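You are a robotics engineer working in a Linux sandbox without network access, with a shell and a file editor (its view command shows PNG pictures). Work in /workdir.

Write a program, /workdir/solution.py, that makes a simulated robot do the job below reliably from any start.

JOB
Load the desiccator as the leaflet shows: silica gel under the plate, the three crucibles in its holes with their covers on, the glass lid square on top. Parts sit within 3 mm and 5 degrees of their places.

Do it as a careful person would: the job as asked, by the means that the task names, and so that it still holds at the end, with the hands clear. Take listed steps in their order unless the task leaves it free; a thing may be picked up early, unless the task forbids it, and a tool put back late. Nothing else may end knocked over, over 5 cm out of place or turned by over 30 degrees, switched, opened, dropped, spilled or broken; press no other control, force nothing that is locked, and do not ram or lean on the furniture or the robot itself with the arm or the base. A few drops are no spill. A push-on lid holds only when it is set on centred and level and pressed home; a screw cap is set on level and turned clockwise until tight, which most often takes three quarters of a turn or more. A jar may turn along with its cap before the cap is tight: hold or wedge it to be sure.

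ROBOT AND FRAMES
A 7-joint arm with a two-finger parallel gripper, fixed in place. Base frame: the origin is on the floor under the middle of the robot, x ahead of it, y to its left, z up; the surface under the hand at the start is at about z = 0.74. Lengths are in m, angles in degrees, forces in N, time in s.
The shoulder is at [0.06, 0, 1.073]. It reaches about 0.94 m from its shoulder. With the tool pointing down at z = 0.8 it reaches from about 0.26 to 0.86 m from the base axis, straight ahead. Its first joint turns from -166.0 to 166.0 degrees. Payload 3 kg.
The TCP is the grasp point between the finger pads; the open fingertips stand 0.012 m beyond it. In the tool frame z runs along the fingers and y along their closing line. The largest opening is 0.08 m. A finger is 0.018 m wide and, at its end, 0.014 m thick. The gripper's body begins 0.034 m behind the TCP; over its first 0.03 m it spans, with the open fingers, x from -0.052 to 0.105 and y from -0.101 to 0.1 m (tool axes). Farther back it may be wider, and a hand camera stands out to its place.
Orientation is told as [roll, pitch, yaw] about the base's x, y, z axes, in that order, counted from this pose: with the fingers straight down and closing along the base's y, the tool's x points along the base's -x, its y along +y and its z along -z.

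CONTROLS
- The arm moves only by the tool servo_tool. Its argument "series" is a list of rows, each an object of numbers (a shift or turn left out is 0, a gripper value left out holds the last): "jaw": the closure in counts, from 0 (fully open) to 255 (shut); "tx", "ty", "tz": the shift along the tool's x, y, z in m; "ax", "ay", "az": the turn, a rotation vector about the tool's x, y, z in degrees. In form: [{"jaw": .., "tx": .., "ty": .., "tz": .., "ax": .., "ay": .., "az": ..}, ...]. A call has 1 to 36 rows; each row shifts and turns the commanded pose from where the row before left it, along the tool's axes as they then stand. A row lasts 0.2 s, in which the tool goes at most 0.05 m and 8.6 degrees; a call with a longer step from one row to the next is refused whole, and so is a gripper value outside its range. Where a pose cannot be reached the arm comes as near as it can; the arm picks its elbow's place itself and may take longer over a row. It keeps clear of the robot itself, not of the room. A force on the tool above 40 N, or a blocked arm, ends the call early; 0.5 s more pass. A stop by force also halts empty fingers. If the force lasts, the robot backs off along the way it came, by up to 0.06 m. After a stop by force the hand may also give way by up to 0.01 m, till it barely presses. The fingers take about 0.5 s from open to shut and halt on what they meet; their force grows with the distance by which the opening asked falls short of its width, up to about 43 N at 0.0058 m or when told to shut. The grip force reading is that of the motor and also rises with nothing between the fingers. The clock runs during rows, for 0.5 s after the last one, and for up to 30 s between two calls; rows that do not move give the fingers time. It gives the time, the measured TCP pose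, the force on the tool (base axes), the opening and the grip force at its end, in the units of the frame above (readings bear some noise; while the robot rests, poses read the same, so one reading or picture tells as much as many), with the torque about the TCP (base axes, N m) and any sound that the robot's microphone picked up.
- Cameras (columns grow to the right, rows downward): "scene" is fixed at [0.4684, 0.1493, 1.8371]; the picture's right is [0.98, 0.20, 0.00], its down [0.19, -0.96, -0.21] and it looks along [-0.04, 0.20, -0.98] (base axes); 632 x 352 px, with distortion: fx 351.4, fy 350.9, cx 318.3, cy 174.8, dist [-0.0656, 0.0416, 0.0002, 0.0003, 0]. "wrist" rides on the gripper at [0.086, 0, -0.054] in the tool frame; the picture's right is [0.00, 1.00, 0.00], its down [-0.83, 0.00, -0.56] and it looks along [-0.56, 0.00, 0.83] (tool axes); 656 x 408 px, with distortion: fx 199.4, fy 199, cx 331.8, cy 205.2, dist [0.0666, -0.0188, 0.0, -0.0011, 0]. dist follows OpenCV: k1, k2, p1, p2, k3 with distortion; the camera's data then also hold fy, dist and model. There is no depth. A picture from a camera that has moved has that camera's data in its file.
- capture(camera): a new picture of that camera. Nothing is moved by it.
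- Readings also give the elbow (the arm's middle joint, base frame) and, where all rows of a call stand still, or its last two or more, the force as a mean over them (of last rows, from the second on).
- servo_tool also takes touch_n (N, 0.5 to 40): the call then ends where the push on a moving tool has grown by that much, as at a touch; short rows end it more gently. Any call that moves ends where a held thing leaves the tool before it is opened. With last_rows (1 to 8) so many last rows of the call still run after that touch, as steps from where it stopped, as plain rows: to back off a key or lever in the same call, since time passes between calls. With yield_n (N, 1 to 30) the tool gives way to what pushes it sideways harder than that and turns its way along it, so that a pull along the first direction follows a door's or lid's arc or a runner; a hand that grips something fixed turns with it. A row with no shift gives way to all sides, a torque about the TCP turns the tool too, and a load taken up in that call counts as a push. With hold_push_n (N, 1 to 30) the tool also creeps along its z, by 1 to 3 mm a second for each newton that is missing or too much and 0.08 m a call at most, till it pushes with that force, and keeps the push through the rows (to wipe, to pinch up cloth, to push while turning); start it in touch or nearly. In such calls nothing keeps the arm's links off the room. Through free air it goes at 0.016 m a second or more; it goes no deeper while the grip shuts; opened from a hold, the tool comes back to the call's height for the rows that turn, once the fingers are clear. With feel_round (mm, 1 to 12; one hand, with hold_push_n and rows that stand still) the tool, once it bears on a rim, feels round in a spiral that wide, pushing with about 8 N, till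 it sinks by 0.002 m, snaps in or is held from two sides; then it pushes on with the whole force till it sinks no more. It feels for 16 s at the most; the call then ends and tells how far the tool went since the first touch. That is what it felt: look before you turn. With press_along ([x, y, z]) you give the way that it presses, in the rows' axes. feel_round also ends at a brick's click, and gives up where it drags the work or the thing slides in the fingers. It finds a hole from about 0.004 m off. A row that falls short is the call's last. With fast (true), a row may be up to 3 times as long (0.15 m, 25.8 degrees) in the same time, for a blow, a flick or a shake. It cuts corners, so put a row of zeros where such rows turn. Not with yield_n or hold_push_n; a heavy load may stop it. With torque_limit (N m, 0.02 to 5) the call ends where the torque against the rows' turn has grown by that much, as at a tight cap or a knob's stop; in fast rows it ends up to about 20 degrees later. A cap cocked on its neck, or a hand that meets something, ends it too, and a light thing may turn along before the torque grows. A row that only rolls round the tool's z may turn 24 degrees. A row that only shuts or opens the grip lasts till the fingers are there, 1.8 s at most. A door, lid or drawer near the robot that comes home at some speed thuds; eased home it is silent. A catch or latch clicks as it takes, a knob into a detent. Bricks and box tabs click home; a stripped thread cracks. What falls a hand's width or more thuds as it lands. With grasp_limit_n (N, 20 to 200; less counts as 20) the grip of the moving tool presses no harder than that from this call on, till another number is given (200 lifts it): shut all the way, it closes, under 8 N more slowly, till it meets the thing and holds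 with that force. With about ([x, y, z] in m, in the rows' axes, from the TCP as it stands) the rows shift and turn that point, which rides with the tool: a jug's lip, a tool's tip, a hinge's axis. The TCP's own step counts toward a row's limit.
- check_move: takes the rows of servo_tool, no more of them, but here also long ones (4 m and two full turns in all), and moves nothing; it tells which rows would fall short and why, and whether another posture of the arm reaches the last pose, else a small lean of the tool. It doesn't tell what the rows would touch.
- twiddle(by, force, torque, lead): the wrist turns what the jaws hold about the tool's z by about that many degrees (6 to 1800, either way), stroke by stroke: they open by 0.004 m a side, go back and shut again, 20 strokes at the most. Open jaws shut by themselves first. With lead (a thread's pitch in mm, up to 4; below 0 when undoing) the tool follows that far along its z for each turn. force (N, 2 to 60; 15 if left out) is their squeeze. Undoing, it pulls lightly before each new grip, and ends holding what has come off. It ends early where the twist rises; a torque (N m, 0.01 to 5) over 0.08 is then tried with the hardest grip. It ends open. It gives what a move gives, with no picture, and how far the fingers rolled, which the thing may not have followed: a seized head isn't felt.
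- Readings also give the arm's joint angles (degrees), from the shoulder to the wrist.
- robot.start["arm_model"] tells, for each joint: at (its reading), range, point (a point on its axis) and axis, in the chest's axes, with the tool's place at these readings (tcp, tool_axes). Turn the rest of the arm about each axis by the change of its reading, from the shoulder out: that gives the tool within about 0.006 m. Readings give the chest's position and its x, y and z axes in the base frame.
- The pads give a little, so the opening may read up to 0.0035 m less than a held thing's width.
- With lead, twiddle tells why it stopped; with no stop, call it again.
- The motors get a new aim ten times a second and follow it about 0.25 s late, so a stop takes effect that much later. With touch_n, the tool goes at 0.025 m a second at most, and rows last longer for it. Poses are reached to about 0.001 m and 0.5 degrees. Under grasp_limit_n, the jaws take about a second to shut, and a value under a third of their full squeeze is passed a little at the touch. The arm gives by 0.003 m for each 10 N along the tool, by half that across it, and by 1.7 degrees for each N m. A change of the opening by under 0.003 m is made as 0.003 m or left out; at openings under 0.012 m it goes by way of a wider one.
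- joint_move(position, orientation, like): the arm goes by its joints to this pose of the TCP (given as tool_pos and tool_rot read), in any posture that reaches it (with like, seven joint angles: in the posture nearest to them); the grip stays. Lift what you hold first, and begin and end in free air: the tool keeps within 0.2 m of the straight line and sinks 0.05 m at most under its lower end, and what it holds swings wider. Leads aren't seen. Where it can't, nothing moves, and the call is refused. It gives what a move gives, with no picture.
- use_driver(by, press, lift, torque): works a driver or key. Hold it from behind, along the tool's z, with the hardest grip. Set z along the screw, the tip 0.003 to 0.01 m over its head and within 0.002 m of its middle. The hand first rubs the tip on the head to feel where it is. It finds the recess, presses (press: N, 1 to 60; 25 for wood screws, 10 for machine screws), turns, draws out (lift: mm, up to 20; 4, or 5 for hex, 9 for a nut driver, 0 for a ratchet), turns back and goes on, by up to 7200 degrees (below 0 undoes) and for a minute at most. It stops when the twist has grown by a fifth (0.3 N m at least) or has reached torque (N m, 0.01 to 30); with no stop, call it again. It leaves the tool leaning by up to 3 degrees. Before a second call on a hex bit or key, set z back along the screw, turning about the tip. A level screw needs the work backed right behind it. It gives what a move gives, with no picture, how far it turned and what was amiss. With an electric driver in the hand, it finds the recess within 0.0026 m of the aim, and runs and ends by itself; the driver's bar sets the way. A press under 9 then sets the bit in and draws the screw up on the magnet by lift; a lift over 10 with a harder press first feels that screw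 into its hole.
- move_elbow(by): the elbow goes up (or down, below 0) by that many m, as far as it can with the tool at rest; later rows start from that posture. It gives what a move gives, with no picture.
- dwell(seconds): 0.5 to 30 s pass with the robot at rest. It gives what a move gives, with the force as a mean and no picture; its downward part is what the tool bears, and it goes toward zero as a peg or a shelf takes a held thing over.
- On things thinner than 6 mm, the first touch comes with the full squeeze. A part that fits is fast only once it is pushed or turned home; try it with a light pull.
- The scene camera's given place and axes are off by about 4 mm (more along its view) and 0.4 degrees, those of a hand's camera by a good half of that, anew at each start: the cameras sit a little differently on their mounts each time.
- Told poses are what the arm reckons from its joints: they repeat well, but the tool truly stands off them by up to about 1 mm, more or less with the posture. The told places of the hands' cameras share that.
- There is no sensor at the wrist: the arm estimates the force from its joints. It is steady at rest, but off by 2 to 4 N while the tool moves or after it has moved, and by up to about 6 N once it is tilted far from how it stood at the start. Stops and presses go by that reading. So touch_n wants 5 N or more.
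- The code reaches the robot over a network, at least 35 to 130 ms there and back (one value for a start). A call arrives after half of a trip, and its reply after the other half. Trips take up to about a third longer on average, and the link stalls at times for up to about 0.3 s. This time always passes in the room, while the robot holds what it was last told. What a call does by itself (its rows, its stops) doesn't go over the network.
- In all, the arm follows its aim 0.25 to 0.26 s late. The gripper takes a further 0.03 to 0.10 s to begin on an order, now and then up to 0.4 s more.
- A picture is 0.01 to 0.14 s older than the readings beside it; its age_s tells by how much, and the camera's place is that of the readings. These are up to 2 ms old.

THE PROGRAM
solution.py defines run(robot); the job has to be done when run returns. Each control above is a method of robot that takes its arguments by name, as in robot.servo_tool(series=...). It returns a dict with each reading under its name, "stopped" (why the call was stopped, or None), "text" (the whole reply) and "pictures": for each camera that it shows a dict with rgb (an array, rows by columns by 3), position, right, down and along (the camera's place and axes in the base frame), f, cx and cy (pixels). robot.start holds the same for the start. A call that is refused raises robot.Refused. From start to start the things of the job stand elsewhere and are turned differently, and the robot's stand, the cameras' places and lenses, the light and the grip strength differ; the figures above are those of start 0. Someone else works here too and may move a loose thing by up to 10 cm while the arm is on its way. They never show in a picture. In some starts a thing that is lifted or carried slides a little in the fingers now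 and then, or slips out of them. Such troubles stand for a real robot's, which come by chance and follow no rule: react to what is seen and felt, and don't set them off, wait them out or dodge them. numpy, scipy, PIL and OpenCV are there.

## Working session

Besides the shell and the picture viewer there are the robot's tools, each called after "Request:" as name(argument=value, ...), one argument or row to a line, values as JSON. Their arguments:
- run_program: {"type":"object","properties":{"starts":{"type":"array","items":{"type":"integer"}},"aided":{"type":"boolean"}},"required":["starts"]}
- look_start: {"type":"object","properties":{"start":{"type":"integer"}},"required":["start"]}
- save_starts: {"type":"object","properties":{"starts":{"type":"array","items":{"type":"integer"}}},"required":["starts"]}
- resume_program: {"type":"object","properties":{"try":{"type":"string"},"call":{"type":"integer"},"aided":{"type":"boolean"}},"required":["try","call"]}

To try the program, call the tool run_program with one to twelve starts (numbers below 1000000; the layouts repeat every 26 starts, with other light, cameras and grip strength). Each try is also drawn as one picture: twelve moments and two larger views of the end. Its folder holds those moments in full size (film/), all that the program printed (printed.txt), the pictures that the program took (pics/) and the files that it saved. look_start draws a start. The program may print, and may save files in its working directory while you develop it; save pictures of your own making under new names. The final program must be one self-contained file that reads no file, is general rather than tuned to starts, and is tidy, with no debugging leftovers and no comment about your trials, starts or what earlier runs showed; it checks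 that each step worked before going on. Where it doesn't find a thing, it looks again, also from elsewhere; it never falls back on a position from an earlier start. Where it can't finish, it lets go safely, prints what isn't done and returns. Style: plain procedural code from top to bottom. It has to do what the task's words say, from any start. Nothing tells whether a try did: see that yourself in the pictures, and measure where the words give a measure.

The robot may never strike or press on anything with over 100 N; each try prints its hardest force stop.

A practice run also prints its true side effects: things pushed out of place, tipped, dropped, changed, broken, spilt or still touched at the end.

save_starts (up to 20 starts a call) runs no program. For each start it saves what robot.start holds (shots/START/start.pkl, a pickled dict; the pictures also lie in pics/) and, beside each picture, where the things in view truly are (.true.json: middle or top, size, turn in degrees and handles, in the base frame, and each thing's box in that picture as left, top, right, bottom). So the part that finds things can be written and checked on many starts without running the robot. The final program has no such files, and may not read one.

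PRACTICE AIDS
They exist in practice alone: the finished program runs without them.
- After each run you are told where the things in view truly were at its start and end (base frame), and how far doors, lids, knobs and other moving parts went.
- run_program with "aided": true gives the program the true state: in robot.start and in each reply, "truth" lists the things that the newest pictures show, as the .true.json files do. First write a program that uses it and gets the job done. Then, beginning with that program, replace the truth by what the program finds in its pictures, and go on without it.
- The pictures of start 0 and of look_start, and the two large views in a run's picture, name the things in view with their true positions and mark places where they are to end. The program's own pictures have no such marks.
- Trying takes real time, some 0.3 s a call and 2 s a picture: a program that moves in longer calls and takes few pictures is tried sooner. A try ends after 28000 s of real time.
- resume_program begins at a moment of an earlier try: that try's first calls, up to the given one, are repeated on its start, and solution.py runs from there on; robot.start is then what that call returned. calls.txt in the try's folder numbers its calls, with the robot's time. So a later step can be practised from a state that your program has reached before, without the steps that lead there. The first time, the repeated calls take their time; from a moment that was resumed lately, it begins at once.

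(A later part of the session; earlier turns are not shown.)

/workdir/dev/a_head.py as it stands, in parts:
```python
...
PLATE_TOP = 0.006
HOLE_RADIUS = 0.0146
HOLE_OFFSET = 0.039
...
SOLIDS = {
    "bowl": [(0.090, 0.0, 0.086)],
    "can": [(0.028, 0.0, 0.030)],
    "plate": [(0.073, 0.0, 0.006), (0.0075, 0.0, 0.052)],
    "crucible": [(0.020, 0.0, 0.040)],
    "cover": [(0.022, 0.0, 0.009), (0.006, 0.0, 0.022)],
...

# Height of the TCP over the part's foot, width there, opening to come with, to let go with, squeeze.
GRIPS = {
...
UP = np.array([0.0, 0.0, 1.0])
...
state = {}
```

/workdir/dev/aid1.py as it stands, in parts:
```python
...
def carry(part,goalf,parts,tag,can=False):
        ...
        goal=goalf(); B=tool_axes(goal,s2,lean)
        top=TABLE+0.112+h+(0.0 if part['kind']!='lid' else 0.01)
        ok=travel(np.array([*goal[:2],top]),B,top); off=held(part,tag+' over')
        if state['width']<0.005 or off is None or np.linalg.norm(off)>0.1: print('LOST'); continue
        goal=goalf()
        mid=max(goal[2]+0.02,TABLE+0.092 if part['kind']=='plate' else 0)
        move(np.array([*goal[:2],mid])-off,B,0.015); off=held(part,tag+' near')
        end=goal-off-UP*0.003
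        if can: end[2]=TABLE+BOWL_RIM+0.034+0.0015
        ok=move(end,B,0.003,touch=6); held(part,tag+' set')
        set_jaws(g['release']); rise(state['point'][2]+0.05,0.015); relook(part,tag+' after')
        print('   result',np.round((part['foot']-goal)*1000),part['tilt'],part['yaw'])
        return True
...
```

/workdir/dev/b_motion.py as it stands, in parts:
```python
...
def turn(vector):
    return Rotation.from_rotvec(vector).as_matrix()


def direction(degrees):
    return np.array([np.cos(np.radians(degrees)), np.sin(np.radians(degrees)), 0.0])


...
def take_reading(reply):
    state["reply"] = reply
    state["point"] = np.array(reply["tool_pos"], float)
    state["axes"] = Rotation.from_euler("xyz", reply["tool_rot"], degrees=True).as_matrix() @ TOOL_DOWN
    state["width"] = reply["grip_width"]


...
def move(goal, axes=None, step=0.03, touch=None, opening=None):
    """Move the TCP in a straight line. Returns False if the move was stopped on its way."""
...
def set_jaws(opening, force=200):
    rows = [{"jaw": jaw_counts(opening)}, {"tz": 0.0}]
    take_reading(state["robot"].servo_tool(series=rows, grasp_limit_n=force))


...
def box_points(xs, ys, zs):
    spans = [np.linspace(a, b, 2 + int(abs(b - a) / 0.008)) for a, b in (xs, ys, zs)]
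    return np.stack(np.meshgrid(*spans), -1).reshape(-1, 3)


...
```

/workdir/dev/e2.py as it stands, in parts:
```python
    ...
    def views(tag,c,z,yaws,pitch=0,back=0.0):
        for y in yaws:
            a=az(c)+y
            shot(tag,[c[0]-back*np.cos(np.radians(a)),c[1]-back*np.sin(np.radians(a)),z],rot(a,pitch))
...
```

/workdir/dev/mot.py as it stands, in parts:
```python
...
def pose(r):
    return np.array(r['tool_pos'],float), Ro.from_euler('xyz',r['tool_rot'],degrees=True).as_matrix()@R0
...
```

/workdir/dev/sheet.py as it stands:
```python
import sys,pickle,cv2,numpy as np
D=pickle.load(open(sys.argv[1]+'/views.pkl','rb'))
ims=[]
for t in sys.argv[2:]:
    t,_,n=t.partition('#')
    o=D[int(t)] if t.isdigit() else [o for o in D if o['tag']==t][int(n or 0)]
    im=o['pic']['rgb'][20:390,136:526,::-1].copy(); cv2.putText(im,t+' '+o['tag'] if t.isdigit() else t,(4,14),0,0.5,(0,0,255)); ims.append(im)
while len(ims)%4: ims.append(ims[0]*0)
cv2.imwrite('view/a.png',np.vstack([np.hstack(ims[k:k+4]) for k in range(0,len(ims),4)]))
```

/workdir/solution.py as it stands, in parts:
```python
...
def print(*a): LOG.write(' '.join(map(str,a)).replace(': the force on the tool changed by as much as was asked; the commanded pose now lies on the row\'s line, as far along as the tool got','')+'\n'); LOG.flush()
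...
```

```bash
cd /workdir; grep -h leaflet runs/008_*/log.txt | head -2; f(){ sed 's/ held//; s/ None//; s/\[\] //; s/  */ /g; s/\. / /g; s/\.\]/]/g' ; }; echo == 3; grep -E "stage|can|plate" runs/008_start3/log.txt | f; echo == 7;  grep -E "stage|can" runs/008_start7/log.txt | f; echo == 15; grep -E "stage|can" runs/008_start15/log.txt | f; echo; for s in 3 8 23 11 14 7 21 15 19 10; do echo "== $s: $(grep -E 'plan' runs/008_start$s/log.txt | sed 's/ plan//; s/\.0//g' | tr '\n' ';')"; grep -E "LOST|not seen|stop |MOVED.*(hover|down|calib|bowl)|sound" runs/008_start$s/log.txt | f; done
```

```text
{'name': 'desiccator leaflet', 'centre': [0.864, 0.461, 0.873], 'size': [0.42, 0.193, 0.265], 'yaw': -44.0, 'tilt': 0, 'foot_top_z': [0.74, 1.005]}
{'name': 'desiccator leaflet', 'centre': [0.659, 0.682, 0.873], 'size': [0.42, 0.193, 0.265], 'yaw': -43.0, 'tilt': 0, 'foot_top_z': [0.74, 1.005]}
== 3
stage plan 5 0.0 0.0
 stage shut [ -0 -0 -21] tilt 0 w 0.0554 26.5 F [1.0, -2.5, 1.8] t 45.1
 stage lifted [ 0 -0 -21] tilt 0 w 0.0554 27.3 F [-0.3, -1.9, 0.8] t 46.5
 stage over [ 0 0 -21] tilt 0 w 0.0554 27.1 F [-1.5, -2.9, 0.2] t 48.9
 stage near [ -0 0 -22] tilt 0 w 0.0554 26.8 F [0.7, -2.1, 1.1] t 50.9
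 stage set [ 0 0 -21] tilt 0 w 0.0554 27.4 F [1.2, -2.1, 1.3] stopped in row 8 t 53.1
can plan 5 0.0 0.0
 can shut [ -0 -1 -34] tilt 8 w 0.0551 27.3 F [-1.2, -3.4, 0.8] t 64.8
 can lifted [ -1 -1 -35] tilt 8 w 0.0551 27.3 F [-1.1, -0.3, 0.3] t 66.2
 can over [ 1 -1 -35] tilt 8 w 0.0551 26.9 F [-0.9, -1.3, 2.0] t 71.2
 can near [ 0 -1 -35] tilt 8 w 0.0551 26.5 F [-0.5, -1.7, 1.4] t 73.2
 can set [ 0 -1 -35] tilt 8 w 0.0551 26.5 F [0.9, -1.4, -0.5] t 78.2
 MOVED can after [0.621 0.345 0.828] [0.618 0.346 0.759] 90
plate plan 0 0.0 0.0
 plate shut [ 0 -0 -44] tilt 0 w 0.0137 27.2 F [-1.2, -3.8, 2.8] t 90.3
 plate lifted [ 0 -1 -43] tilt 0 w 0.0137 27.1 F [0.3, -2.0, -2.4] t 91.7
 plate over [ 0 -0 -44] tilt 0 w 0.0137 26.5 F [-0.6, -2.8, -0.7] t 96.1
 plate near [ 0 -1 -44] tilt 0 w 0.0137 26.2 F [0.0, -1.2, -0.5] t 97.3
 plate set [ 0 0 -44] tilt 0 w 0.0137 27.7 F [0.8, -1.4, 0.8] stopped in row 13 t 100.5
 MOVED plate after [0.62 0.346 0.802] [0.619 0.343 0.801] 7
== 7
stage plan -10 180.0 180.0
 stage shut [ 0 -0 -22] tilt 0 w 0.0554 41.4 F [-0.8, 0.5, -0.7] t 47.4
 stage lifted [ 1 -0 -21] tilt 0 w 0.0554 41.7 F [0.2, -0.3, -0.7] t 48.9
 stage over [ 1 1 -23] tilt 1 w 0.0554 42.1 F [0.0, 0.2, -0.1] t 51.7
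 stage near [ 0 1 -22] tilt 0 w 0.0554 42.0 F [0.1, -0.5, 0.1] t 53.8
 stage set [ 1 1 -22] tilt 0 w 0.0554 42.0 F [-1.2, 0.1, 0.9] stopped in row 8 t 56.1
 MOVED stage after [0.829 0.122 0.75 ] [0.827 0.123 0.748] 8
can plan 0 0.0 0.0
 can shut [ -0 -1 -34] tilt 8 w 0.0549 41.9 F [0.4, -0.5, 0.3] t 72.4
 can lifted [ 0 -1 -35] tilt 8 w 0.0549 41.9 F [-0.3, -0.2, -1.2] t 73.9
 can over [ 0 -1 -35] tilt 8 w 0.0549 41.7 F [0.4, 0.8, -0.2] t 78.9
 can near [ 1 -1 -35] tilt 8 w 0.0549 41.9 F [0.6, -0.1, -0.6] t 81.0
 can set [ 0 -1 -35] tilt 8 w 0.0549 42.0 F [-0.5, -0.1, 0.1] t 85.9
 MOVED can after [0.62 0.458 0.827] [0.628 0.455 0.759] 90
== 15
stage plan 5 0.0 0.0
 stage shut [ -1 -0 -22] tilt 0 w 0.0551 32.1 F [-1.4, -0.1, -0.9] t 48.2
 stage lifted [ -0 0 -22] tilt 0 w 0.0551 32.0 F [-0.7, 1.0, -2.5] t 49.8
 stage over [ -1 0 -22] tilt 0 w 0.0551 31.8 F [-0.6, 0.3, -0.4] t 52.8
 stage near [ -0 0 -22] tilt 0 w 0.0551 32.6 F [0.4, 0.5, -1.8] t 54.9
 stage set [ -0 -1 -22] tilt 0 w 0.0551 32.2 F [-0.6, 0.7, 0.6] stopped in row 8 t 57.2
 MOVED stage after [0.793 0.088 0.75 ] [0.792 0.089 0.747] 8
can plan 0 0.0 0.0
 can shut [ -0 -1 -33] tilt 8 w 0.0551 32.6 F [-0.3, 0.6, 1.0] t 70.0
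 can lifted [ -1 -1 -32] tilt 8 w 0.0551 32.5 F [-0.8, 1.1, -0.6] t 71.6
 can over [ 1 -1 -32] tilt 8 w 0.0551 31.9 F [0.0, 0.3, -0.4] t 77.2
 can near [ 0 -1 -32] tilt 7 w 0.0551 32.1 F [0.6, 0.4, -0.3] t 79.3
 can set [ 0 -1 -33] tilt 8 w 0.0551 31.9 F [-0.8, 0.2, -0.3] t 84.7
 MOVED can after [0.479 0.415 0.829] [0.499 0.413 0.759] 90

== 3: stage 5 0 0;can 5 0 0;plate 0 0 0;crucible0 0 -15 0;crucible1 0 0 -60;crucible2 5 0 60;cover0 0 0 0;cover1 0 0 0;cover2 0 0 7.5;lid 0 0 0;
== 8: no stage;no can;plate 0 0 0;crucible0 5 60 -7.5;crucible1 0 -22.5 -75;crucible2 5 0 52.5;cover0 5 0 0;cover1 0 0 7.5;cover2 0 0 0;lid -30 180 180;
== 23: no stage;no can;plate 0 0 0;crucible0 0 -7.5 7.5;crucible1 0 0 -52.5;crucible2 0 0 75;cover0 0 0 0;cover1 0 0 0;cover2 0 0 -7.5;lid 0 0 0;lid 0 0 0;
LOST
== 11: stage 5 -30 0;can 0 0 0;plate 0 0 0;crucible0 0 -15 0;crucible1 0 -7.5 -60;crucible2 5 0 60;cover0 0 -30 0;cover1 0 0 0;cover2 0 0 0;lid 0 0 0;
== 14: can 0 0 0;plate 0 0 0;crucible0 0 -22.5 -15;crucible1 0 -15 -75;crucible2 0 0 45;cover0 0 0 0;cover1 0 0 0;cover2 0 0 0;lid 0 0 0;
== 7: stage -10 180 180;can 0 0 0;plate 0 0 0;crucible0 0 -37.5 0;crucible1 0 -15 -60;crucible2 5 0 52.5;cover0 0 0 0;cover1 0 0 -7.5;cover2 0 0 7.5;lid 0 0 0;
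== 21: no stage;no can;plate 0 0 0;crucible0 0 -15 7.5;crucible1 0 -15 -60;crucible2 5 0 67.5;cover0 0 0 0;cover0 0 0 0;cover1 0 0 0;cover2 0 0 7.5;lid 0 0 0;
 stop stopped in row 12
== 15: stage 5 0 0;can 0 0 0;plate 0 0 0;crucible0 0 -15 0;crucible0 0 -15 0;crucible1 0 -7.5 -67.5;crucible2 0 0 45;cover0 0 0 0;cover1 0 0 -15;cover2 0 0 0;lid 0 0 0;
LOST
== 19: can 0 0 0;plate 0 0 0;crucible0 0 67.5 -7.5;crucible1 0 -15 -75;crucible2 0 0 52.5;cover0 0 0 0;cover1 0 0 7.5;cover2 0 0 0;lid 0 0 0;
== 10: stage 5 0 0;can 0 0 0;plate 0 0 0;crucible0 0 -7.5 7.5;crucible1 0 -7.5 -52.5;crucible2 5 0 52.5;cover0 0 0 0;cover1 0 0 -7.5;cover2 0 0 -52.5;lid 0 0 0;
```

```bash
cd /workdir; awk '$2>78 && $2<92' runs/008_start7/calls.txt; for s in 23 15 21 10 11; do echo == $s; case $s in 23) p=lid;; 15) p=crucible0;; 21) p=cover0;; 10) p='crucible|cover';; 11) p=cover2;; esac; grep -E "^ *($p)|LOST|stop " runs/008_start$s/log.txt | grep -v plan | sed 's/ held//; s/ None//; s/\[\] //; s/  */ /g; s/\. / /g; s/\.\]/]/g; s/ F \[[^]]*\]//; s/ t [0-9.]*$//' | ( [ $s = 10 ] && grep -E "shut|over|set" || cat ); done; python3 dev/sheet.py runs/008_start7 'can shut' 'can set' 'can after' 'plate after'
```

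```text
52 78.9 s servo_tool
53 79.0 s capture
54 81.0 s servo_tool
55 81.1 s capture
56 85.9 s servo_tool
57 86.0 s capture
58 87.2 s servo_tool
59 88.7 s servo_tool
60 88.8 s capture
== 23
 lid shut [ -0 0 -72] tilt 0 w 0.0336 21.3
 lid lifted [ -1 2 -102] tilt 0 w 0.0 14.0 stopped in row 4: the held thing left the tool; the commanded pose is now the measured one
 lid over [-105 235 -189] tilt 0 w 0.0 14.6
LOST
 lid shut [ -1 0 -71] tilt 0 w 0.0336 20.7
 lid lifted [ -1 0 -71] tilt 0 w 0.0336 21.2
 lid over [ -0 -0 -72] tilt 0 w 0.0336 20.8
 lid near [ -0 1 -71] tilt 0 w 0.0336 21.0
 lid set [ -0 0 -71] tilt 0 w 0.0336 21.2 stopped in row 10
== 15
 crucible0 shut [ -0 0 -42] tilt 0 w 0.0383 25.6
 crucible0 lifted [ -0 -0 -42] tilt 0 w 0.0383 25.4
 crucible0 over [ -1 -3 -149] tilt 1 w 0.0223 0.0 stopped in row 4: the held thing left the tool; the commanded pose is now the measured one
LOST
 crucible0 shut [ -0 -0 -43] tilt 0 w 0.0383 25.1
 crucible0 lifted [ 0 -0 -43] tilt 0 w 0.0383 25.0
 crucible0 over [ 0 -0 -43] tilt 1 w 0.0383 25.4
 crucible0 near [ -0 0 -43] tilt 1 w 0.0383 25.2
 crucible0 set [ 0 -0 -43] tilt 1 w 0.0383 24.9
== 21
 stop stopped in row 12
 cover0 shut [ -1 0 -24] tilt 7 w 0.0118 20.6
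 cover0 lifted [ -1 -0 -25] tilt 7 w 0.0118 20.2
 cover0 over [ -1 -0 -24] tilt 6 w 0.0118 20.2
 cover0 near [ -1 -0 -25] tilt 6 w 0.0118 20.4
 cover0 set [ -1 -0 -24] tilt 3 w 0.0118 20.2
== 10
 crucible0 shut [ -0 1 -42] tilt 1 w 0.0382 22.2
 crucible0 over [ -0 0 -42] tilt 1 w 0.0382 22.5
 crucible0 set [ -0 0 -42] tilt 1 w 0.0382 22.3
 crucible1 shut [ -0 -0 -42] tilt 0 w 0.0382 23.6
 crucible1 over [ -0 -0 -43] tilt 1 w 0.0382 23.9
 crucible1 set [ 0 1 -42] tilt 2 w 0.0382 23.6 stopped in row 8
 crucible2 shut [ -0 -1 -43] tilt 0 w 0.0382 21.3
 crucible2 over [ -0 -0 -43] tilt 0 w 0.0382 22.1
 crucible2 set [ -0 -0 -43] tilt 0 w 0.0382 22.0
 cover0 shut [ 2 -0 -24] tilt 1 w 0.0117 23.7
 cover0 lifted [ 2 0 -23] tilt 1 w 0.0117 23.8
 cover0 over [ 1 1 -24] tilt 0 w 0.0117 24.4
 cover0 near [ 2 1 -23] tilt 0 w 0.0117 23.8
 cover0 set [ 2 1 -23] tilt 2 w 0.0117 23.3 stopped in row 9
 cover1 shut [ -1 -0 -25] tilt 0 w 0.0118 23.3
 cover1 lifted [ -1 0 -24] tilt 0 w 0.0118 23.8
 cover1 over [ -1 -0 -25] tilt 0 w 0.0118 23.1
 cover1 near [ -1 -1 -25] tilt 0 w 0.0118 23.2
 cover1 set [ -1 -0 -24] tilt 0 w 0.0118 23.3 stopped in row 4
 cover2 shut [ 1 -0 -23] tilt 1 w 0.0117 24.1
 cover2 lifted [ 1 -0 -23] tilt 1 w 0.0117 24.3
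 cover2 over [ 0 0 -24] tilt 0 w 0.0117 24.2
 cover2 near [ 1 -1 -23] tilt 1 w 0.0117 23.8
 cover2 set [ 1 0 -23] tilt 0 w 0.0117 24.2 stopped in row 9
== 11
 cover2 shut [ -1 1 -23] tilt 1 w 0.0117 26.7
 cover2 lifted [ 0 0 -23] tilt 1 w 0.0117 27.0
 cover2 over [ -1 0 -24] tilt 1 w 0.0117 26.9
 cover2 near [ 0 0 -23] tilt 0 w 0.0117 27.2
 cover2 set [ -1 0 -23] tilt 1 w 0.0117 27.1 stopped in row 9
```

View /workdir/view/a.png

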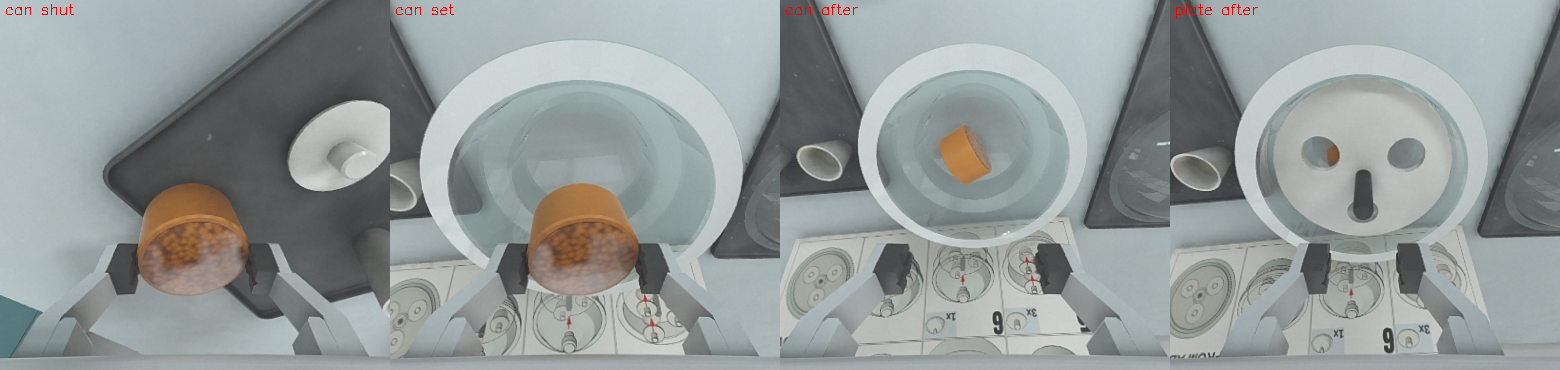

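```bash
cd /workdir; cat > dev/e4.py <<'E'
def run(robot):
    state['robot']=robot; take_reading(robot.start); state['shoulder']=np.array([0.06,0,1.073])
    def shot(tag):
        t=robot.capture(camera='wrist')['truth']; print(tag,state['point'],state['width'],[(x['centre'],x['tilt']) for x in t if 'can' in x['name']])
    shot('a')
    set_jaws(0.066); shot('open')
    move(state['point']+UP*0.01); shot('up')
    move(state['point']+UP*0.04); shot('up')
E
cat dev/a_head.py dev/b_motion.py dev/e4.py > solution.py
```

```text
(no output)
```

Request:
resume_program(
  try="008_start7",
  call=56,
  aided=true,
)

```text
start 7: the program ran to its end; ended at 90 s after 7 calls; force stops 0; side effects: none; picture: runs/009_start7/film.png
truly, at the start (base frame, m): desiccator bowl middle [0.62, 0.458, 0.783], turned -48.0 degrees; silica gel can middle [0.883, 0.062, 0.755], turned 136.0 degrees; porcelain plate middle [0.338, 0.55, 0.77], turned -27.0 degrees; crucible middle [0.725, 0.345, 0.764], turned -45.0 degrees; crucible cover middle [0.56, 0.301, 0.751], turned 126.0 degrees; crucible middle [0.776, 0.294, 0.764], turned -45.0 degrees; crucible cover middle [0.717, 0.235, 0.755], turned -45.0 degrees; crucible middle [0.827, 0.243, 0.764], turned -45.0 degrees; crucible cover middle [0.769, 0.182, 0.755], turned -45.0 degrees; desiccator lid middle [0.481, 0.681, 0.783], turned -47.0 degrees
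truly, at the end (base frame, m): desiccator bowl middle [0.62, 0.458, 0.783], turned -48.0 degrees; silica gel can middle [0.628, 0.455, 0.774], turned -109.0 degrees; porcelain plate middle [0.338, 0.55, 0.77], turned -27.0 degrees; crucible middle [0.725, 0.345, 0.764], turned -45.0 degrees; crucible cover middle [0.56, 0.301, 0.751], turned 126.0 degrees; crucible middle [0.776, 0.294, 0.764], turned -45.0 degrees; crucible cover middle [0.717, 0.235, 0.755], turned -45.0 degrees; crucible middle [0.827, 0.243, 0.764], turned -45.0 degrees; crucible cover middle [0.769, 0.182, 0.755], turned -45.0 degrees; desiccator lid middle [0.481, 0.681, 0.783], turned -47.0 degrees; desiccator leaflet middle [0.84, 0.562, 0.873], turned -45.0 degrees; desiccator tray middle [0.416, 0.621, 0.745], turned -47.0 degrees; crucible tray middle [0.771, 0.24, 0.745], turned -45.0 degrees
a [0.6195 0.459  0.8614] 0.0549 [([0.62, 0.458, 0.842], 8)]
open [0.6196 0.4591 0.8615] 0.0659 [([0.628, 0.455, 0.774], 90)]
up [0.6194 0.459  0.871 ] 0.0659 [([0.628, 0.455, 0.774], 90)]
up [0.6191 0.4587 0.9114] 0.0659 [([0.628, 0.455, 0.774], 90)]
```

```bash
cd /workdir; sed -i 's/TABLE+BOWL_RIM+0.034+0.0015/TABLE+BOWL_RIM-0.034+0.0015/' dev/aid1.py; python3 - <<'E'
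import pickle,cv2,numpy as np
ims=[]
for s,t,n in [(15,'survey',1),(19,'survey',2),(15,'bowl',0),(21,'bowl',0),(8,'lid over',0),(19,'lid over',0)]:
    D=pickle.load(open(f'runs/008_start{s}/views.pkl','rb'))
    ims.append([o for o in D if o['tag']==t][n]['pic']['rgb'][...,::-1])
cv2.imwrite('view/a.png',np.vstack([np.hstack(ims[k:k+2]) for k in (0,2,4)]))
import glob
for i in range(26):
    s=pickle.load(open(f'shots/{i}/start.pkl','rb')); c=s['pictures']['scene']; p=c['position']+c['along']*(0.74-c['position'][2])/c['along'][2]
    print(round(np.degrees(np.arctan2(p[1],p[0]-0.06))),end=' ')
E
```

```text
46 48 48 30 44 48 54 40 46 43 24 -8 47 33 45 44 31 39 39 45 31 37 40 23 47 47 
```

View /workdir/view/a.png

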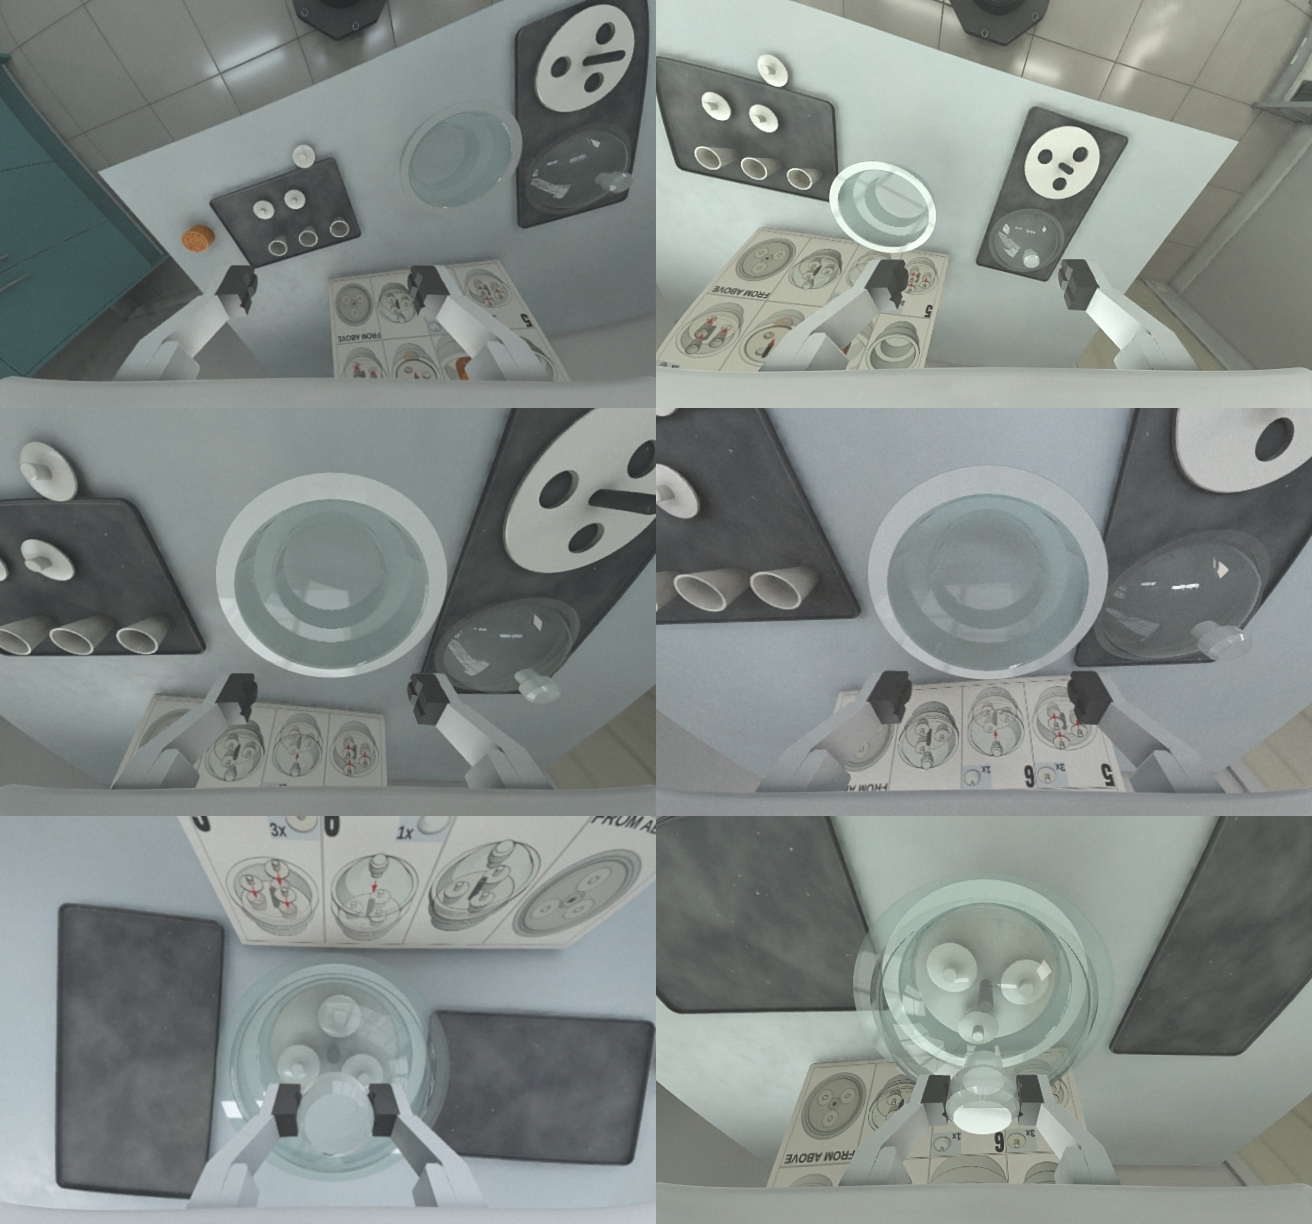

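```bash
cd /workdir; python3 - <<'E'
s=open('dev/a_head.py').read()
s=s.replace('''# Height of the TCP over''','''# Profiles as corners (radius, height) in mm, from the foot outwards, up and back in. With each
# corner: the sign of the brightness step going outwards (0: either, None: not used) where its circle
# is an outline, where it is a crease, and along the outline of the wall that leads to the next corner.
PROFILES = {
    "can": [(27.7, 0, -1, None, -1), (27.7, 30, -1, None, None)],
    "plate": [(72.8, 0, None, None, None), (72.8, 5.6, -1, None, None), (7.3, 5.6, None, 1, 0),
              (7.3, 50.5, None, None, None), (5.6, 52, 0, None, None)],
    "crucible": [(11, 0, 0, None, 0), (19.9, 40, -1, -1, None), (17.5, 40, 1, 1, None),
                 (9, 3, None, None, None)],
    "cover": [(15, 0, None, None, None), (16, 6, None, None, None), (22, 6, 0, None, None),
              (22, 9, -1, None, None), (5.9, 9, None, None, 0), (5.9, 21, None, None, None),
              (5, 22, 0, 0, None)],
    "bowl": [(89.3, 78, None, None, None), (89.3, 86, 0, 0, None), (76.4, 86, 1, 1, None),
             (74.4, 46, None, None, None)],
    "lid": [(89.6, 0, 0, None, None), (89.6, 6, 0, None, None), (79.6, 6, None, 0, None),
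            (11, 50, None, None, None), (11, 58, None, None, None), (16.8, 62.5, 0, None, 0),
            (16.8, 74, 0, 0, None), (12.8, 78, 0, 0, None)],
}
GLASS = ("bowl", "lid")
COUNTS = {"plate": 1, "bowl": 1, "lid": 1, "can": 1, "crucible": 3, "cover": 3}

# Height of the TCP over''')
open('dev/a_head.py','w').write(s)
E
cat > dev/c_vision.py <<'E'

# ---------------------------------------------------------------- the hand's camera

def camera_pose(view, error=None):
    """Place and axes of the camera for a view, corrected for the error of its mount."""
    error = state["mount_error"] if error is None else error
    return view["told_place"] + view["told_axes"] @ error[:3], view["told_axes"] @ turn(error[3:])


def project(view, points, error=None):
    eye, axes = camera_pose(view, error)
    local = (points - eye) @ axes
    depth = np.maximum(local[..., 2], 0.002)
    x, y = local[..., 0] / depth, local[..., 1] / depth
    k1, k2, p1, p2, k3 = view["dist"]
    r2 = np.minimum(x * x + y * y, 4.0)
    gain = 1 + r2 * (k1 + r2 * (k2 + r2 * k3))
    u = x * gain + 2 * p1 * x * y + p2 * (r2 + 2 * x * x)
    v = y * gain + p1 * (r2 + 2 * y * y) + 2 * p2 * x * y
    return np.stack([u, v], -1) * view["focal"] + view["centre"]


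def sample(image, pixels):
    """Image values at a two-dimensional array of pixels; zero outside of the picture."""
    return cv2.remap(image, pixels.astype(np.float32), None, cv2.INTER_LINEAR)


def make_view(picture, point, axes, opening):
    """A picture with its lens, its brightness and orange images, their edges, and what the hand hides."""
    told_axes = np.array([picture["right"], picture["down"], picture["along"]], float).T
    view = dict(told_place=np.array(picture["position"], float),
                told_axes=Rotation.from_matrix(told_axes).as_matrix(),
                focal=np.array([picture["f"], picture.get("fy", picture["f"])]),
                centre=np.array([picture["cx"], picture["cy"]]),
                dist=picture.get("dist", np.zeros(5)), point=point, axes=axes)
    rgb = picture["rgb"].astype(np.float32)
    rgb *= 140.0 / np.percentile(rgb, 70)
    view["rgb"] = rgb
    for name, mix, blur, faint in (("light", (0.75, 0.15, 0.1), 0.7, 1.2), ("orange", (1, 0, -1), 0.9, 3.0)):
        image = cv2.GaussianBlur(rgb @ np.float32(mix), (0, 0), blur)
        slope = np.dstack([cv2.Sobel(image, cv2.CV_32F, 1, 0), cv2.Sobel(image, cv2.CV_32F, 0, 1)]) / 8
        steep = np.linalg.norm(slope, axis=2, keepdims=True)
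        floor = max(faint, 1.8 * float(np.median(steep)))
        view[name] = dict(image=image, edges=slope / np.sqrt(steep ** 2 + floor ** 2), floor=floor)
    free = np.zeros(rgb.shape[:2], np.uint8)
    free[4:-4, 4:-4] = 1
    half = opening / 2
    hidden = [box_points((-0.02, 0.022), (y, y + 0.05), (-0.05, -0.032)) for y in (-0.1, -0.05, 0.0, 0.05)]
    for side in (-1, 1):
        pad = box_points((-0.0095, 0.0095), (side * half, side * (half + 0.013)), (-0.008, 0.0125))
        root = box_points((-0.011, 0.011), (side * (half + 0.008), side * (half + 0.024)), (-0.034, -0.02))
        hidden += [pad, np.vstack([pad[pad[:, 2] < 0], root])]
    for solid in hidden:
        corners = np.clip(project(view, point + solid @ axes.T), -2000, 2000)
        cv2.fillConvexPoly(free, cv2.convexHull(np.round(corners).astype(np.int32)), 0)
    view["free"] = cv2.erode(free, np.ones((5, 5), np.uint8)).astype(np.float32)
    return view


def look():
    """Take a picture with the hand's camera. Its place also steadies the reading of the tool's pose."""
    picture = state["robot"].capture(camera="wrist")["pictures"]["wrist"]
    place = np.array(picture["position"], float)
    axes = np.array([picture["right"], picture["down"], picture["along"]], float).T
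    mounts = state["mounts"]
    mounts.append((axes.T @ (state["point"] - place), axes.T @ state["axes"]))
    state["point"] = place + axes @ np.median([m[0] for m in mounts], axis=0)
    state["axes"] = Rotation.from_matrix(axes @ np.median([m[1] for m in mounts], axis=0)).as_matrix()
    return make_view(picture, state["point"], state["axes"], state["width"])


# ---------------------------------------------------------------- outlines of the parts

def new_part(kind, foot, axes=None):
    return dict(kind=kind, foot=np.array(foot, float), axes=np.eye(3) if axes is None else axes)


def to_base(part, local):
    return part["foot"] + np.asarray(local) @ part["axes"].T


def tilt_of(part):
    return np.degrees(np.arccos(np.clip(part["axes"][2, 2], -1.0, 1.0)))


def hole_places():
    return np.array([HOLE_OFFSET * direction(120 * k) + PLATE_TOP * UP for k in range(3)])


def corners_of(kind):
    corners = np.array([row[:2] for row in PROFILES[kind]], float) / 1000
    return np.vstack([[0.0, corners[0, 1]], corners, [0.0, corners[-1, 1]]])


def hidden_by(part, points, eye):
    """Which points have some of a part between them and the eye."""
    start = (points - part["foot"]) @ part["axes"]
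    ray = (eye - part["foot"]) @ part["axes"] - start
    ray /= np.linalg.norm(ray, axis=1, keepdims=True)
    climb = np.where(np.abs(ray[:, 2]) < 1e-6, 1e-6, ray[:, 2])
    corners = corners_of(part["kind"])
    hidden = np.zeros(len(points), bool)
    for (r0, z0), (r1, z1) in zip(corners, corners[1:]):
        if z1 - z0 < 0.001 or (part["kind"] in GLASS and max(r0, r1) > 0.02):
            continue
        ends = np.stack([z0 + 0.0002 - start[:, 2], z1 - 0.0002 - start[:, 2]]) / climb
        first, last = np.maximum(ends.min(0), 0.001), np.minimum(ends.max(0), 0.2)
        lengths = first + (last - first) * np.linspace(0, 1, 16)[:, None]
        passed = start + lengths[..., None] * ray
        wall = r0 + (r1 - r0) * (passed[..., 2] - z0) / (z1 - z0)
        hidden |= (last > first) & (np.hypot(passed[..., 0], passed[..., 1]) < wall - 0.0003).any(0)
    return hidden


def outline(view, part, others=(), spacing=2.5, with_holes=True):
    """The edge points of a part that a view should show: in the part's frame, in the picture,
    their outward normals there, and the sign of the brightness step along these."""
    kind = part["kind"]
    eye = camera_pose(view)[0]
    local_eye = (eye - part["foot"]) @ part["axes"]
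    pitch = spacing * max(np.linalg.norm(local_eye), 0.05) / view["focal"][0]
    corners = corners_of(kind)
    pieces = []

    def circle(radius):
        angles = np.linspace(0, 2 * np.pi, int(np.clip(2 * np.pi * radius / pitch, 12, 150)), endpoint=False)
        outward = np.stack([np.cos(angles), np.sin(angles), 0 * angles], -1)
        return outward, np.cross(UP, outward)

    def add(points, along, outward, sign, chosen):
        if sign is not None:
            pieces.append(np.hstack([points, along, outward, np.full((len(points), 1), sign)])[chosen])

    for k, (_, _, as_outline, as_crease, as_wall) in enumerate(PROFILES[kind], 1):
        (radius, height), before, after = corners[k], corners[k] - corners[k - 1], corners[k + 1] - corners[k]
        outward, along = circle(radius)
        points = radius * outward + height * UP
        faces = [((local_eye - points) * (dz * outward - dr * UP)).sum(1) > 0 for dr, dz in (before, after)]
        add(points, along, outward, as_outline, faces[0] != faces[1])
        add(points, along, outward, as_crease, faces[0] & faces[1])
        if as_wall is not None:
            edge_on = (radius + after[0] / after[1] * (local_eye[2] - height)) / np.hypot(*local_eye[:2])
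            share = np.linspace(0.1, 0.9, int(np.clip(after[1] / pitch, 3, 20)))[:, None]
            for side in (-1, 1) if abs(edge_on) < 1 else ():
                angle = np.arctan2(local_eye[1], local_eye[0]) + side * np.arccos(edge_on)
                outward = direction(np.degrees(angle)) + 0 * share
                along = after[0] * outward + after[1] * UP
                add(radius * outward + height * UP + share * along, along / np.linalg.norm(after),
                    outward, as_wall, share[:, 0] > 0)
    if kind == "plate" and with_holes:
        outward, along = circle(HOLE_RADIUS)
        for middle in hole_places():
            add(middle + HOLE_RADIUS * outward, along, outward, 1, outward @ (local_eye - middle) > 0)
    table = np.vstack(pieces)
    points = to_base(part, table[:, :3])
    pixels = project(view, points)
    along, outward = (project(view, points + 1e-4 * table[:, k:k + 3] @ part["axes"].T) - pixels for k in (3, 6))
    normals = along[:, ::-1] * [1, -1] / (np.linalg.norm(along, axis=1, keepdims=True) + 1e-12)
    normals *= np.where((normals * outward).sum(1) < 0, -1, 1)[:, None]
    shown = ~hidden_by(part, points, eye)
    for other in others:
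        if other is not part and np.linalg.norm(other["foot"] - part["foot"]) < 0.25:
            shown &= ~hidden_by(other, points, eye)
    return table[shown, :3], pixels[shown], normals[shown], table[shown, 9]


def channel(view, part):
    return view["orange" if part["kind"] == "can" else "light"]


def agreement(view, part, pixels, normals, signs):
    """For rows of outline pixels: the sum of their agreement with the picture's edges (1 for a
    clear edge, 0 for chance), and how many of them are in sight."""
    free = sample(view["free"], pixels)
    edges = sample(channel(view, part)["edges"], pixels)
    across = edges[..., 0] * normals[:, 0] + edges[..., 1] * normals[:, 1]
    along = edges[..., 0] * normals[:, 1] - edges[..., 1] * normals[:, 0]
    score = np.where(signs == 0, across ** 2 - along ** 2, signs * across * np.abs(across))
    return (score * free).sum(1), free.sum(1)


def match(view, part, others=()):
    """How well a part's outline agrees with a view, from about 0 to 1."""
    _, pixels, normals, signs = outline(view, part, others)
    if len(pixels) < 8:
        return 0.0
    total, seen = agreement(view, part, pixels[None], normals, signs)
    return float(total[0] / max(seen[0], 0.4 * len(pixels), 20))


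def shifted_matches(views, part, shifts, others=(), with_holes=True):
    """The match of a part in several views for each of many small shifts of it."""
    total, weight = np.zeros(len(shifts)), np.zeros(len(shifts))
    for view in views:
        local, pixels, normals, signs = outline(view, part, others, with_holes=with_holes)
        every = slice(None, None, 1 + len(local) // 100)
        local, pixels, normals, signs = local[every], pixels[every], normals[every], signs[every]
        if len(local) < 8:
            continue
        points = to_base(part, local)
        slopes = np.stack([project(view, points + 0.001 * step) - pixels for step in np.eye(3)]) / 0.001
        moved = np.float32(pixels) + np.tensordot(np.float32(shifts), np.float32(slopes), 1)
        score, seen = agreement(view, part, moved, np.float32(normals), np.float32(signs))
        total += score / len(local)
        weight += seen / len(local)
    return total / np.maximum(weight, 0.5 + 0.2 * (len(views) - 1))


def grid(reach, step, axes=((1, 0, 0), (0, 1, 0))):
    """Shifts that cover a square along two axes."""
    span = np.arange(-round(reach / step), round(reach / step) + 1) * step
    return np.stack(np.meshgrid(span, span), -1).reshape(-1, 2) @ np.array(axes, float)


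def edge_points(view, part, others, reach):
    """Where the picture's edges lie near a part's outline: (points of the part, pixels, normals, weights)."""
    local, pixels, normals, signs = outline(view, part, others)
    if not len(local):
        return local, pixels, normals, signs
    image = channel(view, part)
    steps = np.arange(-reach - 1, reach + 1.01, 0.5)
    lines = pixels[:, None] + steps[:, None] * normals[:, None]
    aside = (normals[:, ::-1] * [1, -1])[:, None]
    profile = np.mean([sample(image["image"], lines + k * aside) for k in (-1, 0, 1)], axis=0)
    slope = profile[:, 2:] - profile[:, :-2]
    slope = np.where(signs[:, None] == 0, np.abs(slope), signs[:, None] * slope)
    inner = slope[:, 1:-1]
    peaks = (inner >= slope[:, :-2]) & (inner >= slope[:, 2:])
    best = np.argmax(inner * peaks * np.exp(-(steps[2:-2] / reach) ** 2), axis=1) + 1
    rows = np.arange(len(local))
    before, peak, after = (slope[rows, best + k] for k in (-1, 0, 1))
    offset = steps[best + 1] + 0.25 * (before - after) / np.minimum(before - 2 * peak + after, -1e-6)
    good = peaks[rows, best - 1] & (peak > 0.8 * image["floor"]) & (sample(view["free"], pixels[None])[0] > 0.99)
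    weights = peak / np.hypot(peak, 2.5 * image["floor"])
    weights /= 0.3 * np.sqrt(max(good.sum(), 20) / 20)
    return local[good], (pixels + offset[:, None] * normals)[good], normals[good], weights[good]


def misfit(view, part, edges, error=None):
    """Distances of edge points from a part's outline, weighted, with large ones played down."""
    local, pixels, normals, weights = edges
    gaps = ((project(view, to_base(part, local), error) - pixels) * normals).sum(1)
    return weights * 0.4 * np.arcsinh(gaps / 0.4)


def changed(part, change):
    """The part shifted by change[:3] and turned by change[3:] about its foot (base axes)."""
    return new_part(part["kind"], part["foot"] + change[:3], turn(change[3:]) @ part["axes"])


def pose_gap(part, expected, spread, frame=np.eye(3), pivot=0.0):
    """How far a part's pose is from an expected one, in units of the spread (m and degrees along the
    frame's axes); the shift is that of the point on its axis at the pivot's height."""
    shift = to_base(part, pivot * UP) - to_base(expected, pivot * UP)
    angles = np.degrees(Rotation.from_matrix(part["axes"] @ expected["axes"].T).as_rotvec())
    return np.concatenate([shift @ frame, angles @ frame]) / spread


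def refine(view, part, others, prior, reaches=(3.0, 2.0, 1.5)):
    """Fit a part's pose to the edges near its outline; prior(part) gives the gaps to what is expected."""
    for reach in reaches:
        edges = edge_points(view, part, others, reach)
        if len(edges[0]) < 8:
            break

        def gaps(change):
            trial = changed(part, change)
            return np.concatenate([misfit(view, trial, edges), prior(trial)])

        fit = least_squares(gaps, np.zeros(6), x_scale=[0.001] * 3 + [0.02] * 3, method="lm", max_nfev=120)
        part = changed(part, fit.x)
    return part


def turn_to_holes(views, plate, others=()):
    """The plate turned about its axis so that its holes lie on those in the views."""
    trials = [changed(plate, np.array([0, 0, 0, *(plate["axes"][:, 2] * np.radians(angle))]))
              for angle in np.arange(-60, 60, 2.5)]
    return max(trials, key=lambda trial: sum(match(view, trial, others) for view in views))


def locate(view, part, others=(), reach=0.008, rise_spread=0.0015, tilt_spread=0.3):
    """Find a standing part near where it is expected. Returns it and its match."""
    others = [other for other in others if other is not part]
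    shifts = grid(reach, max(0.001, reach / 14))
    start = new_part(part["kind"], part["foot"] + shifts[np.argmax(shifted_matches([view], part, shifts, others))],
                     part["axes"])
    spread = np.array([0.02, 0.02, rise_spread, tilt_spread, tilt_spread, 10.0])
    found = refine(view, start, others, lambda trial: pose_gap(trial, part, spread))
    return found, match(view, found, others)

E
cat > dev/lib.py <<'E'
import pickle,glob,sys,time,os
for f in ('a_head','b_motion','c_vision','d_find'):
    if os.path.exists(f'/workdir/dev/{f}.py'): exec(open(f'/workdir/dev/{f}.py').read())
state['shoulder']=np.array([0.06,0,1.073]); state['mount_error']=np.zeros(6)
def tk(x): return x['name'].split()[-1]
def tpart(x):
    return dict(new_part(tk(x),np.array(x['centre'])-UP*x['size'][2]/2,turn(UP*np.radians(x['yaw']+90))),tilt=x['tilt'])
def tparts(o): return [tpart(x) for x in o['truth'] if tk(x) in PROFILES]
def load(run):
    D=pickle.load(open(run+'/views.pkl','rb')); D=[o for o in D if 'r' in o and o['pic']['rgb'].shape[1]==656]
    M=[]
    for o in D:
        take_reading(o['r']); p=o['pic']; A=np.array([p['right'],p['down'],p['along']]).T
        M.append((A.T@(state['point']-p['position']),A.T@state['axes'])); o['A']=A
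    m0=np.median([m[0] for m in M],0); m1=np.median([m[1] for m in M],0)
    for o in D: o['point']=o['pic']['position']+o['A']@m0; o['axes']=Rotation.from_matrix(o['A']@m1).as_matrix()
    return D
def vw(o): return make_view(o['pic'],o['point'],o['axes'],o['r']['grip_width'])
def draw(o,v,parts,others=(),s=3,box=None):
    im=cv2.resize(o['pic']['rgb'][...,::-1],None,fx=s,fy=s,interpolation=cv2.INTER_CUBIC).copy()
    fr=cv2.resize(v['free'],None,fx=s,fy=s,interpolation=0); im[cv2.morphologyEx(fr,cv2.MORPH_GRADIENT,np.ones((2,2)))>0]=(255,0,0)
    for p in parts:
        _,px,n,sg=outline(v,p,others)
        for q,g in zip(px,sg): cv2.circle(im,tuple(np.round((q+0.5)*s-0.5).astype(int).tolist()),1,{-1:(0,0,255),0:(0,200,255),1:(0,255,0)}[int(g)],-1)
    if box:
        c=project(v,to_base(parts[0],UP*SOLIDS[parts[0]['kind']][-1][2]/2))*s; h=box//2
        im=np.pad(im,((h,h),(h,h),(0,0))); c=np.clip(c,0,[656*s-1,408*s-1]).astype(int); im=im[c[1]:c[1]+box,c[0]:c[0]+box].copy()
    return im
def sheet(ims,n,f='view/a.png'):
    ims=list(ims)
    while len(ims)%n: ims.append(ims[0]*0)
    cv2.imwrite(f,np.vstack([np.hstack(ims[k:k+n]) for k in range(0,len(ims),n)]))
E
cat > dev/d_find.py <<'E'

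# ---------------------------------------------------------------- finding the parts

def solve_mount(sightings, parts):
    """Fit the camera's mount error and the parts' poses to sightings (view, index of the part, pose
    in that view alone). Returns the parts and each sighting's typical misfit."""
    edges = [edge_points(view, seen, (), 2.0) for view, _, seen in sightings]
    mount_spread = np.array([0.0025] * 3 + [np.radians(0.3)] * 3)
    spreads = {"plate": np.array([0.05, 0.05, 0.002, 0.5, 0.5, 20.0]),
               "bowl": np.array([0.05, 0.05, 0.0002, 0.2, 0.2, 1.0])}

    def unpack(values):
        return [changed(part, values[6 * k + 6:6 * k + 12]) for k, part in enumerate(parts)]

    def misfits(values):
        trials = unpack(values)
        return [misfit(view, trials[k], found, values[:6]) for (view, k, _), found in zip(sightings, edges)]

    def gaps(values):
        priors = [pose_gap(trial, part, spreads[part["kind"]]) for trial, part in zip(unpack(values), parts)]
        return np.concatenate(misfits(values) + priors + [values[:6] / mount_spread])

    start = np.concatenate([state["mount_error"], np.zeros(6 * len(parts))])
    fit = least_squares(gaps, start, x_scale=([0.001] * 3 + [0.005] * 3) * (1 + len(parts)))
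    state["mount_error"] = fit.x[:6]
    return unpack(fit.x), [np.median(np.abs(m / found[3])) for m, found in zip(misfits(fit.x), edges)]

E
cat > dev/t_cal.py <<'E'
exec(open('/workdir/dev/lib.py').read())
cals={}
for run in sorted(glob.glob('runs/00[78]_*')):
    D=load(run); state['mount_error']=np.zeros(6); t=time.time()
    O=[o for o in D if o['tag'] in('calib','bowl')]
    P=[[p for p in tparts(O[0]) if p['kind']=='plate'][0],[p for p in tparts(O[-1]) if p['kind']=='bowl'][0]]
    V=[vw(o) for o in O]; Q=P
    for it in range(2):
        S=[];q=[]
        for o,v in zip(O,V):
            k=int(o['tag']=='bowl'); f,m=locate(v,Q[k],reach=0.012,rise_spread=0.004,tilt_spread=0.7); S.append((v,k,f)); q.append(m)
        Q,res=solve_mount(S,P)
    e=state['mount_error']; cals[run]=e
    print(run[5:],np.round(e[:3]*1000,1),np.round(np.degrees(e[3:]),2),'res',np.round(res,2),'m',np.round(q,2),'pl',np.round((Q[0]['foot']-P[0]['foot'])*1000,1),'bw',np.round((Q[1]['foot']-P[1]['foot'])*1000,1),round(time.time()-t,1))
pickle.dump(cals,open('dev/cals.pkl','wb'))
E
python3 dev/t_cal.py
```

```text
007_start0 [-0.6  0.7  2.8] [ 0.04  0.33 -0.02] res [0.12 0.19 0.17 0.18 0.12 0.18] m [0.96 0.99 0.97 0.97 0.99 0.98] pl [ 0.5  0.6 -0.9] bw [0.5 0.1 0. ] 0.9
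008_start10 [-0.7 -2.9  4.8] [-0.1   0.23 -0.33] res [0.09 0.16 0.17 0.15 0.16 0.2 ] m [0.96 0.99 0.97 0.99 0.99 0.94] pl [ 0.2 -0.2 -0.5] bw [ 0.2 -0.2  0. ] 0.8
008_start11 [-0.4 -0.6 -0. ] [-0.32  0.46 -0.35] res [0.07 0.23 0.19 0.14 0.17 0.17] m [0.96 0.99 0.96 0.96 0.99 0.94] pl [-0.  -0.9 -0.7] bw [-0.4 -1.   0. ] 0.8
008_start14 [1.4 0.7 0.8] [-0.19  0.12  0.04] res [0.13 0.2  0.16 0.16 0.22 0.19] m [0.96 1.   0.98 0.98 0.99 0.94] pl [-0.6  0.1 -0.8] bw [-0.9  0.2  0. ] 0.9
008_start15 [-0.4 -1.2 -2.8] [-0.05  0.07  0.01] res [0.11 0.2  0.21 0.13 0.16 0.16] m [0.96 0.99 0.97 0.96 0.99 0.98] pl [ 0.  -1.2 -0.8] bw [-0.6 -0.4 -0. ] 0.8
008_start19 [ 2.4  1.4 -2.6] [-0.15  0.08  0.2 ] res [0.15 0.19 0.21 0.13 0.15 0.18] m [0.97 0.99 0.97 0.96 0.99 0.96] pl [-0.6 -0.9 -1. ] bw [-0.4 -0.  -0. ] 0.9
008_start21 [-0.2  0.1  2.1] [-0.18 -0.19 -0.17] res [0.08 0.18 0.22 0.16 0.15 0.17] m [0.97 0.99 0.97 0.97 0.99 0.94] pl [ 0.3  0.3 -1.1] bw [0.1 0.1 0. ] 0.9
008_start23 [-0.8  0.6  0. ] [-0.02  0.16  0.15] res [0.06 0.11 0.16 0.08 0.13 0.23] m [0.97 0.99 0.97 0.99 0.99 0.94] pl [ 0.8  1.5 -0.7] bw [0.6 0.8 0. ] 0.7
008_start3 [-1.4  1.5 -2.3] [0.05 0.21 0.  ] res [0.1  0.19 0.09 0.12 0.13 0.18] m [0.97 0.99 0.97 0.96 1.   0.94] pl [ 0.1 -0.2 -0.6] bw [-0.  0. -0.] 0.7
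008_start7 [ 0.2  0.1 -2.9] [ 0.26  0.55 -0.21] res [0.08 0.14 0.18 0.12 0.14 0.19] m [0.96 0.99 0.97 0.97 0.99 0.95] pl [ 0.3  0.5 -1. ] bw [-0.2  0.4 -0. ] 0.7
008_start8 [-2.  -1.   0.4] [ 0.15  0.31 -0.09] res [0.18 0.12 0.12 0.19 0.11 0.2 ] m [0.97 0.99 0.98 0.97 0.99 0.93] pl [-0.4 -0.  -0.7] bw [-0.7 -0.4  0. ] 0.8
```

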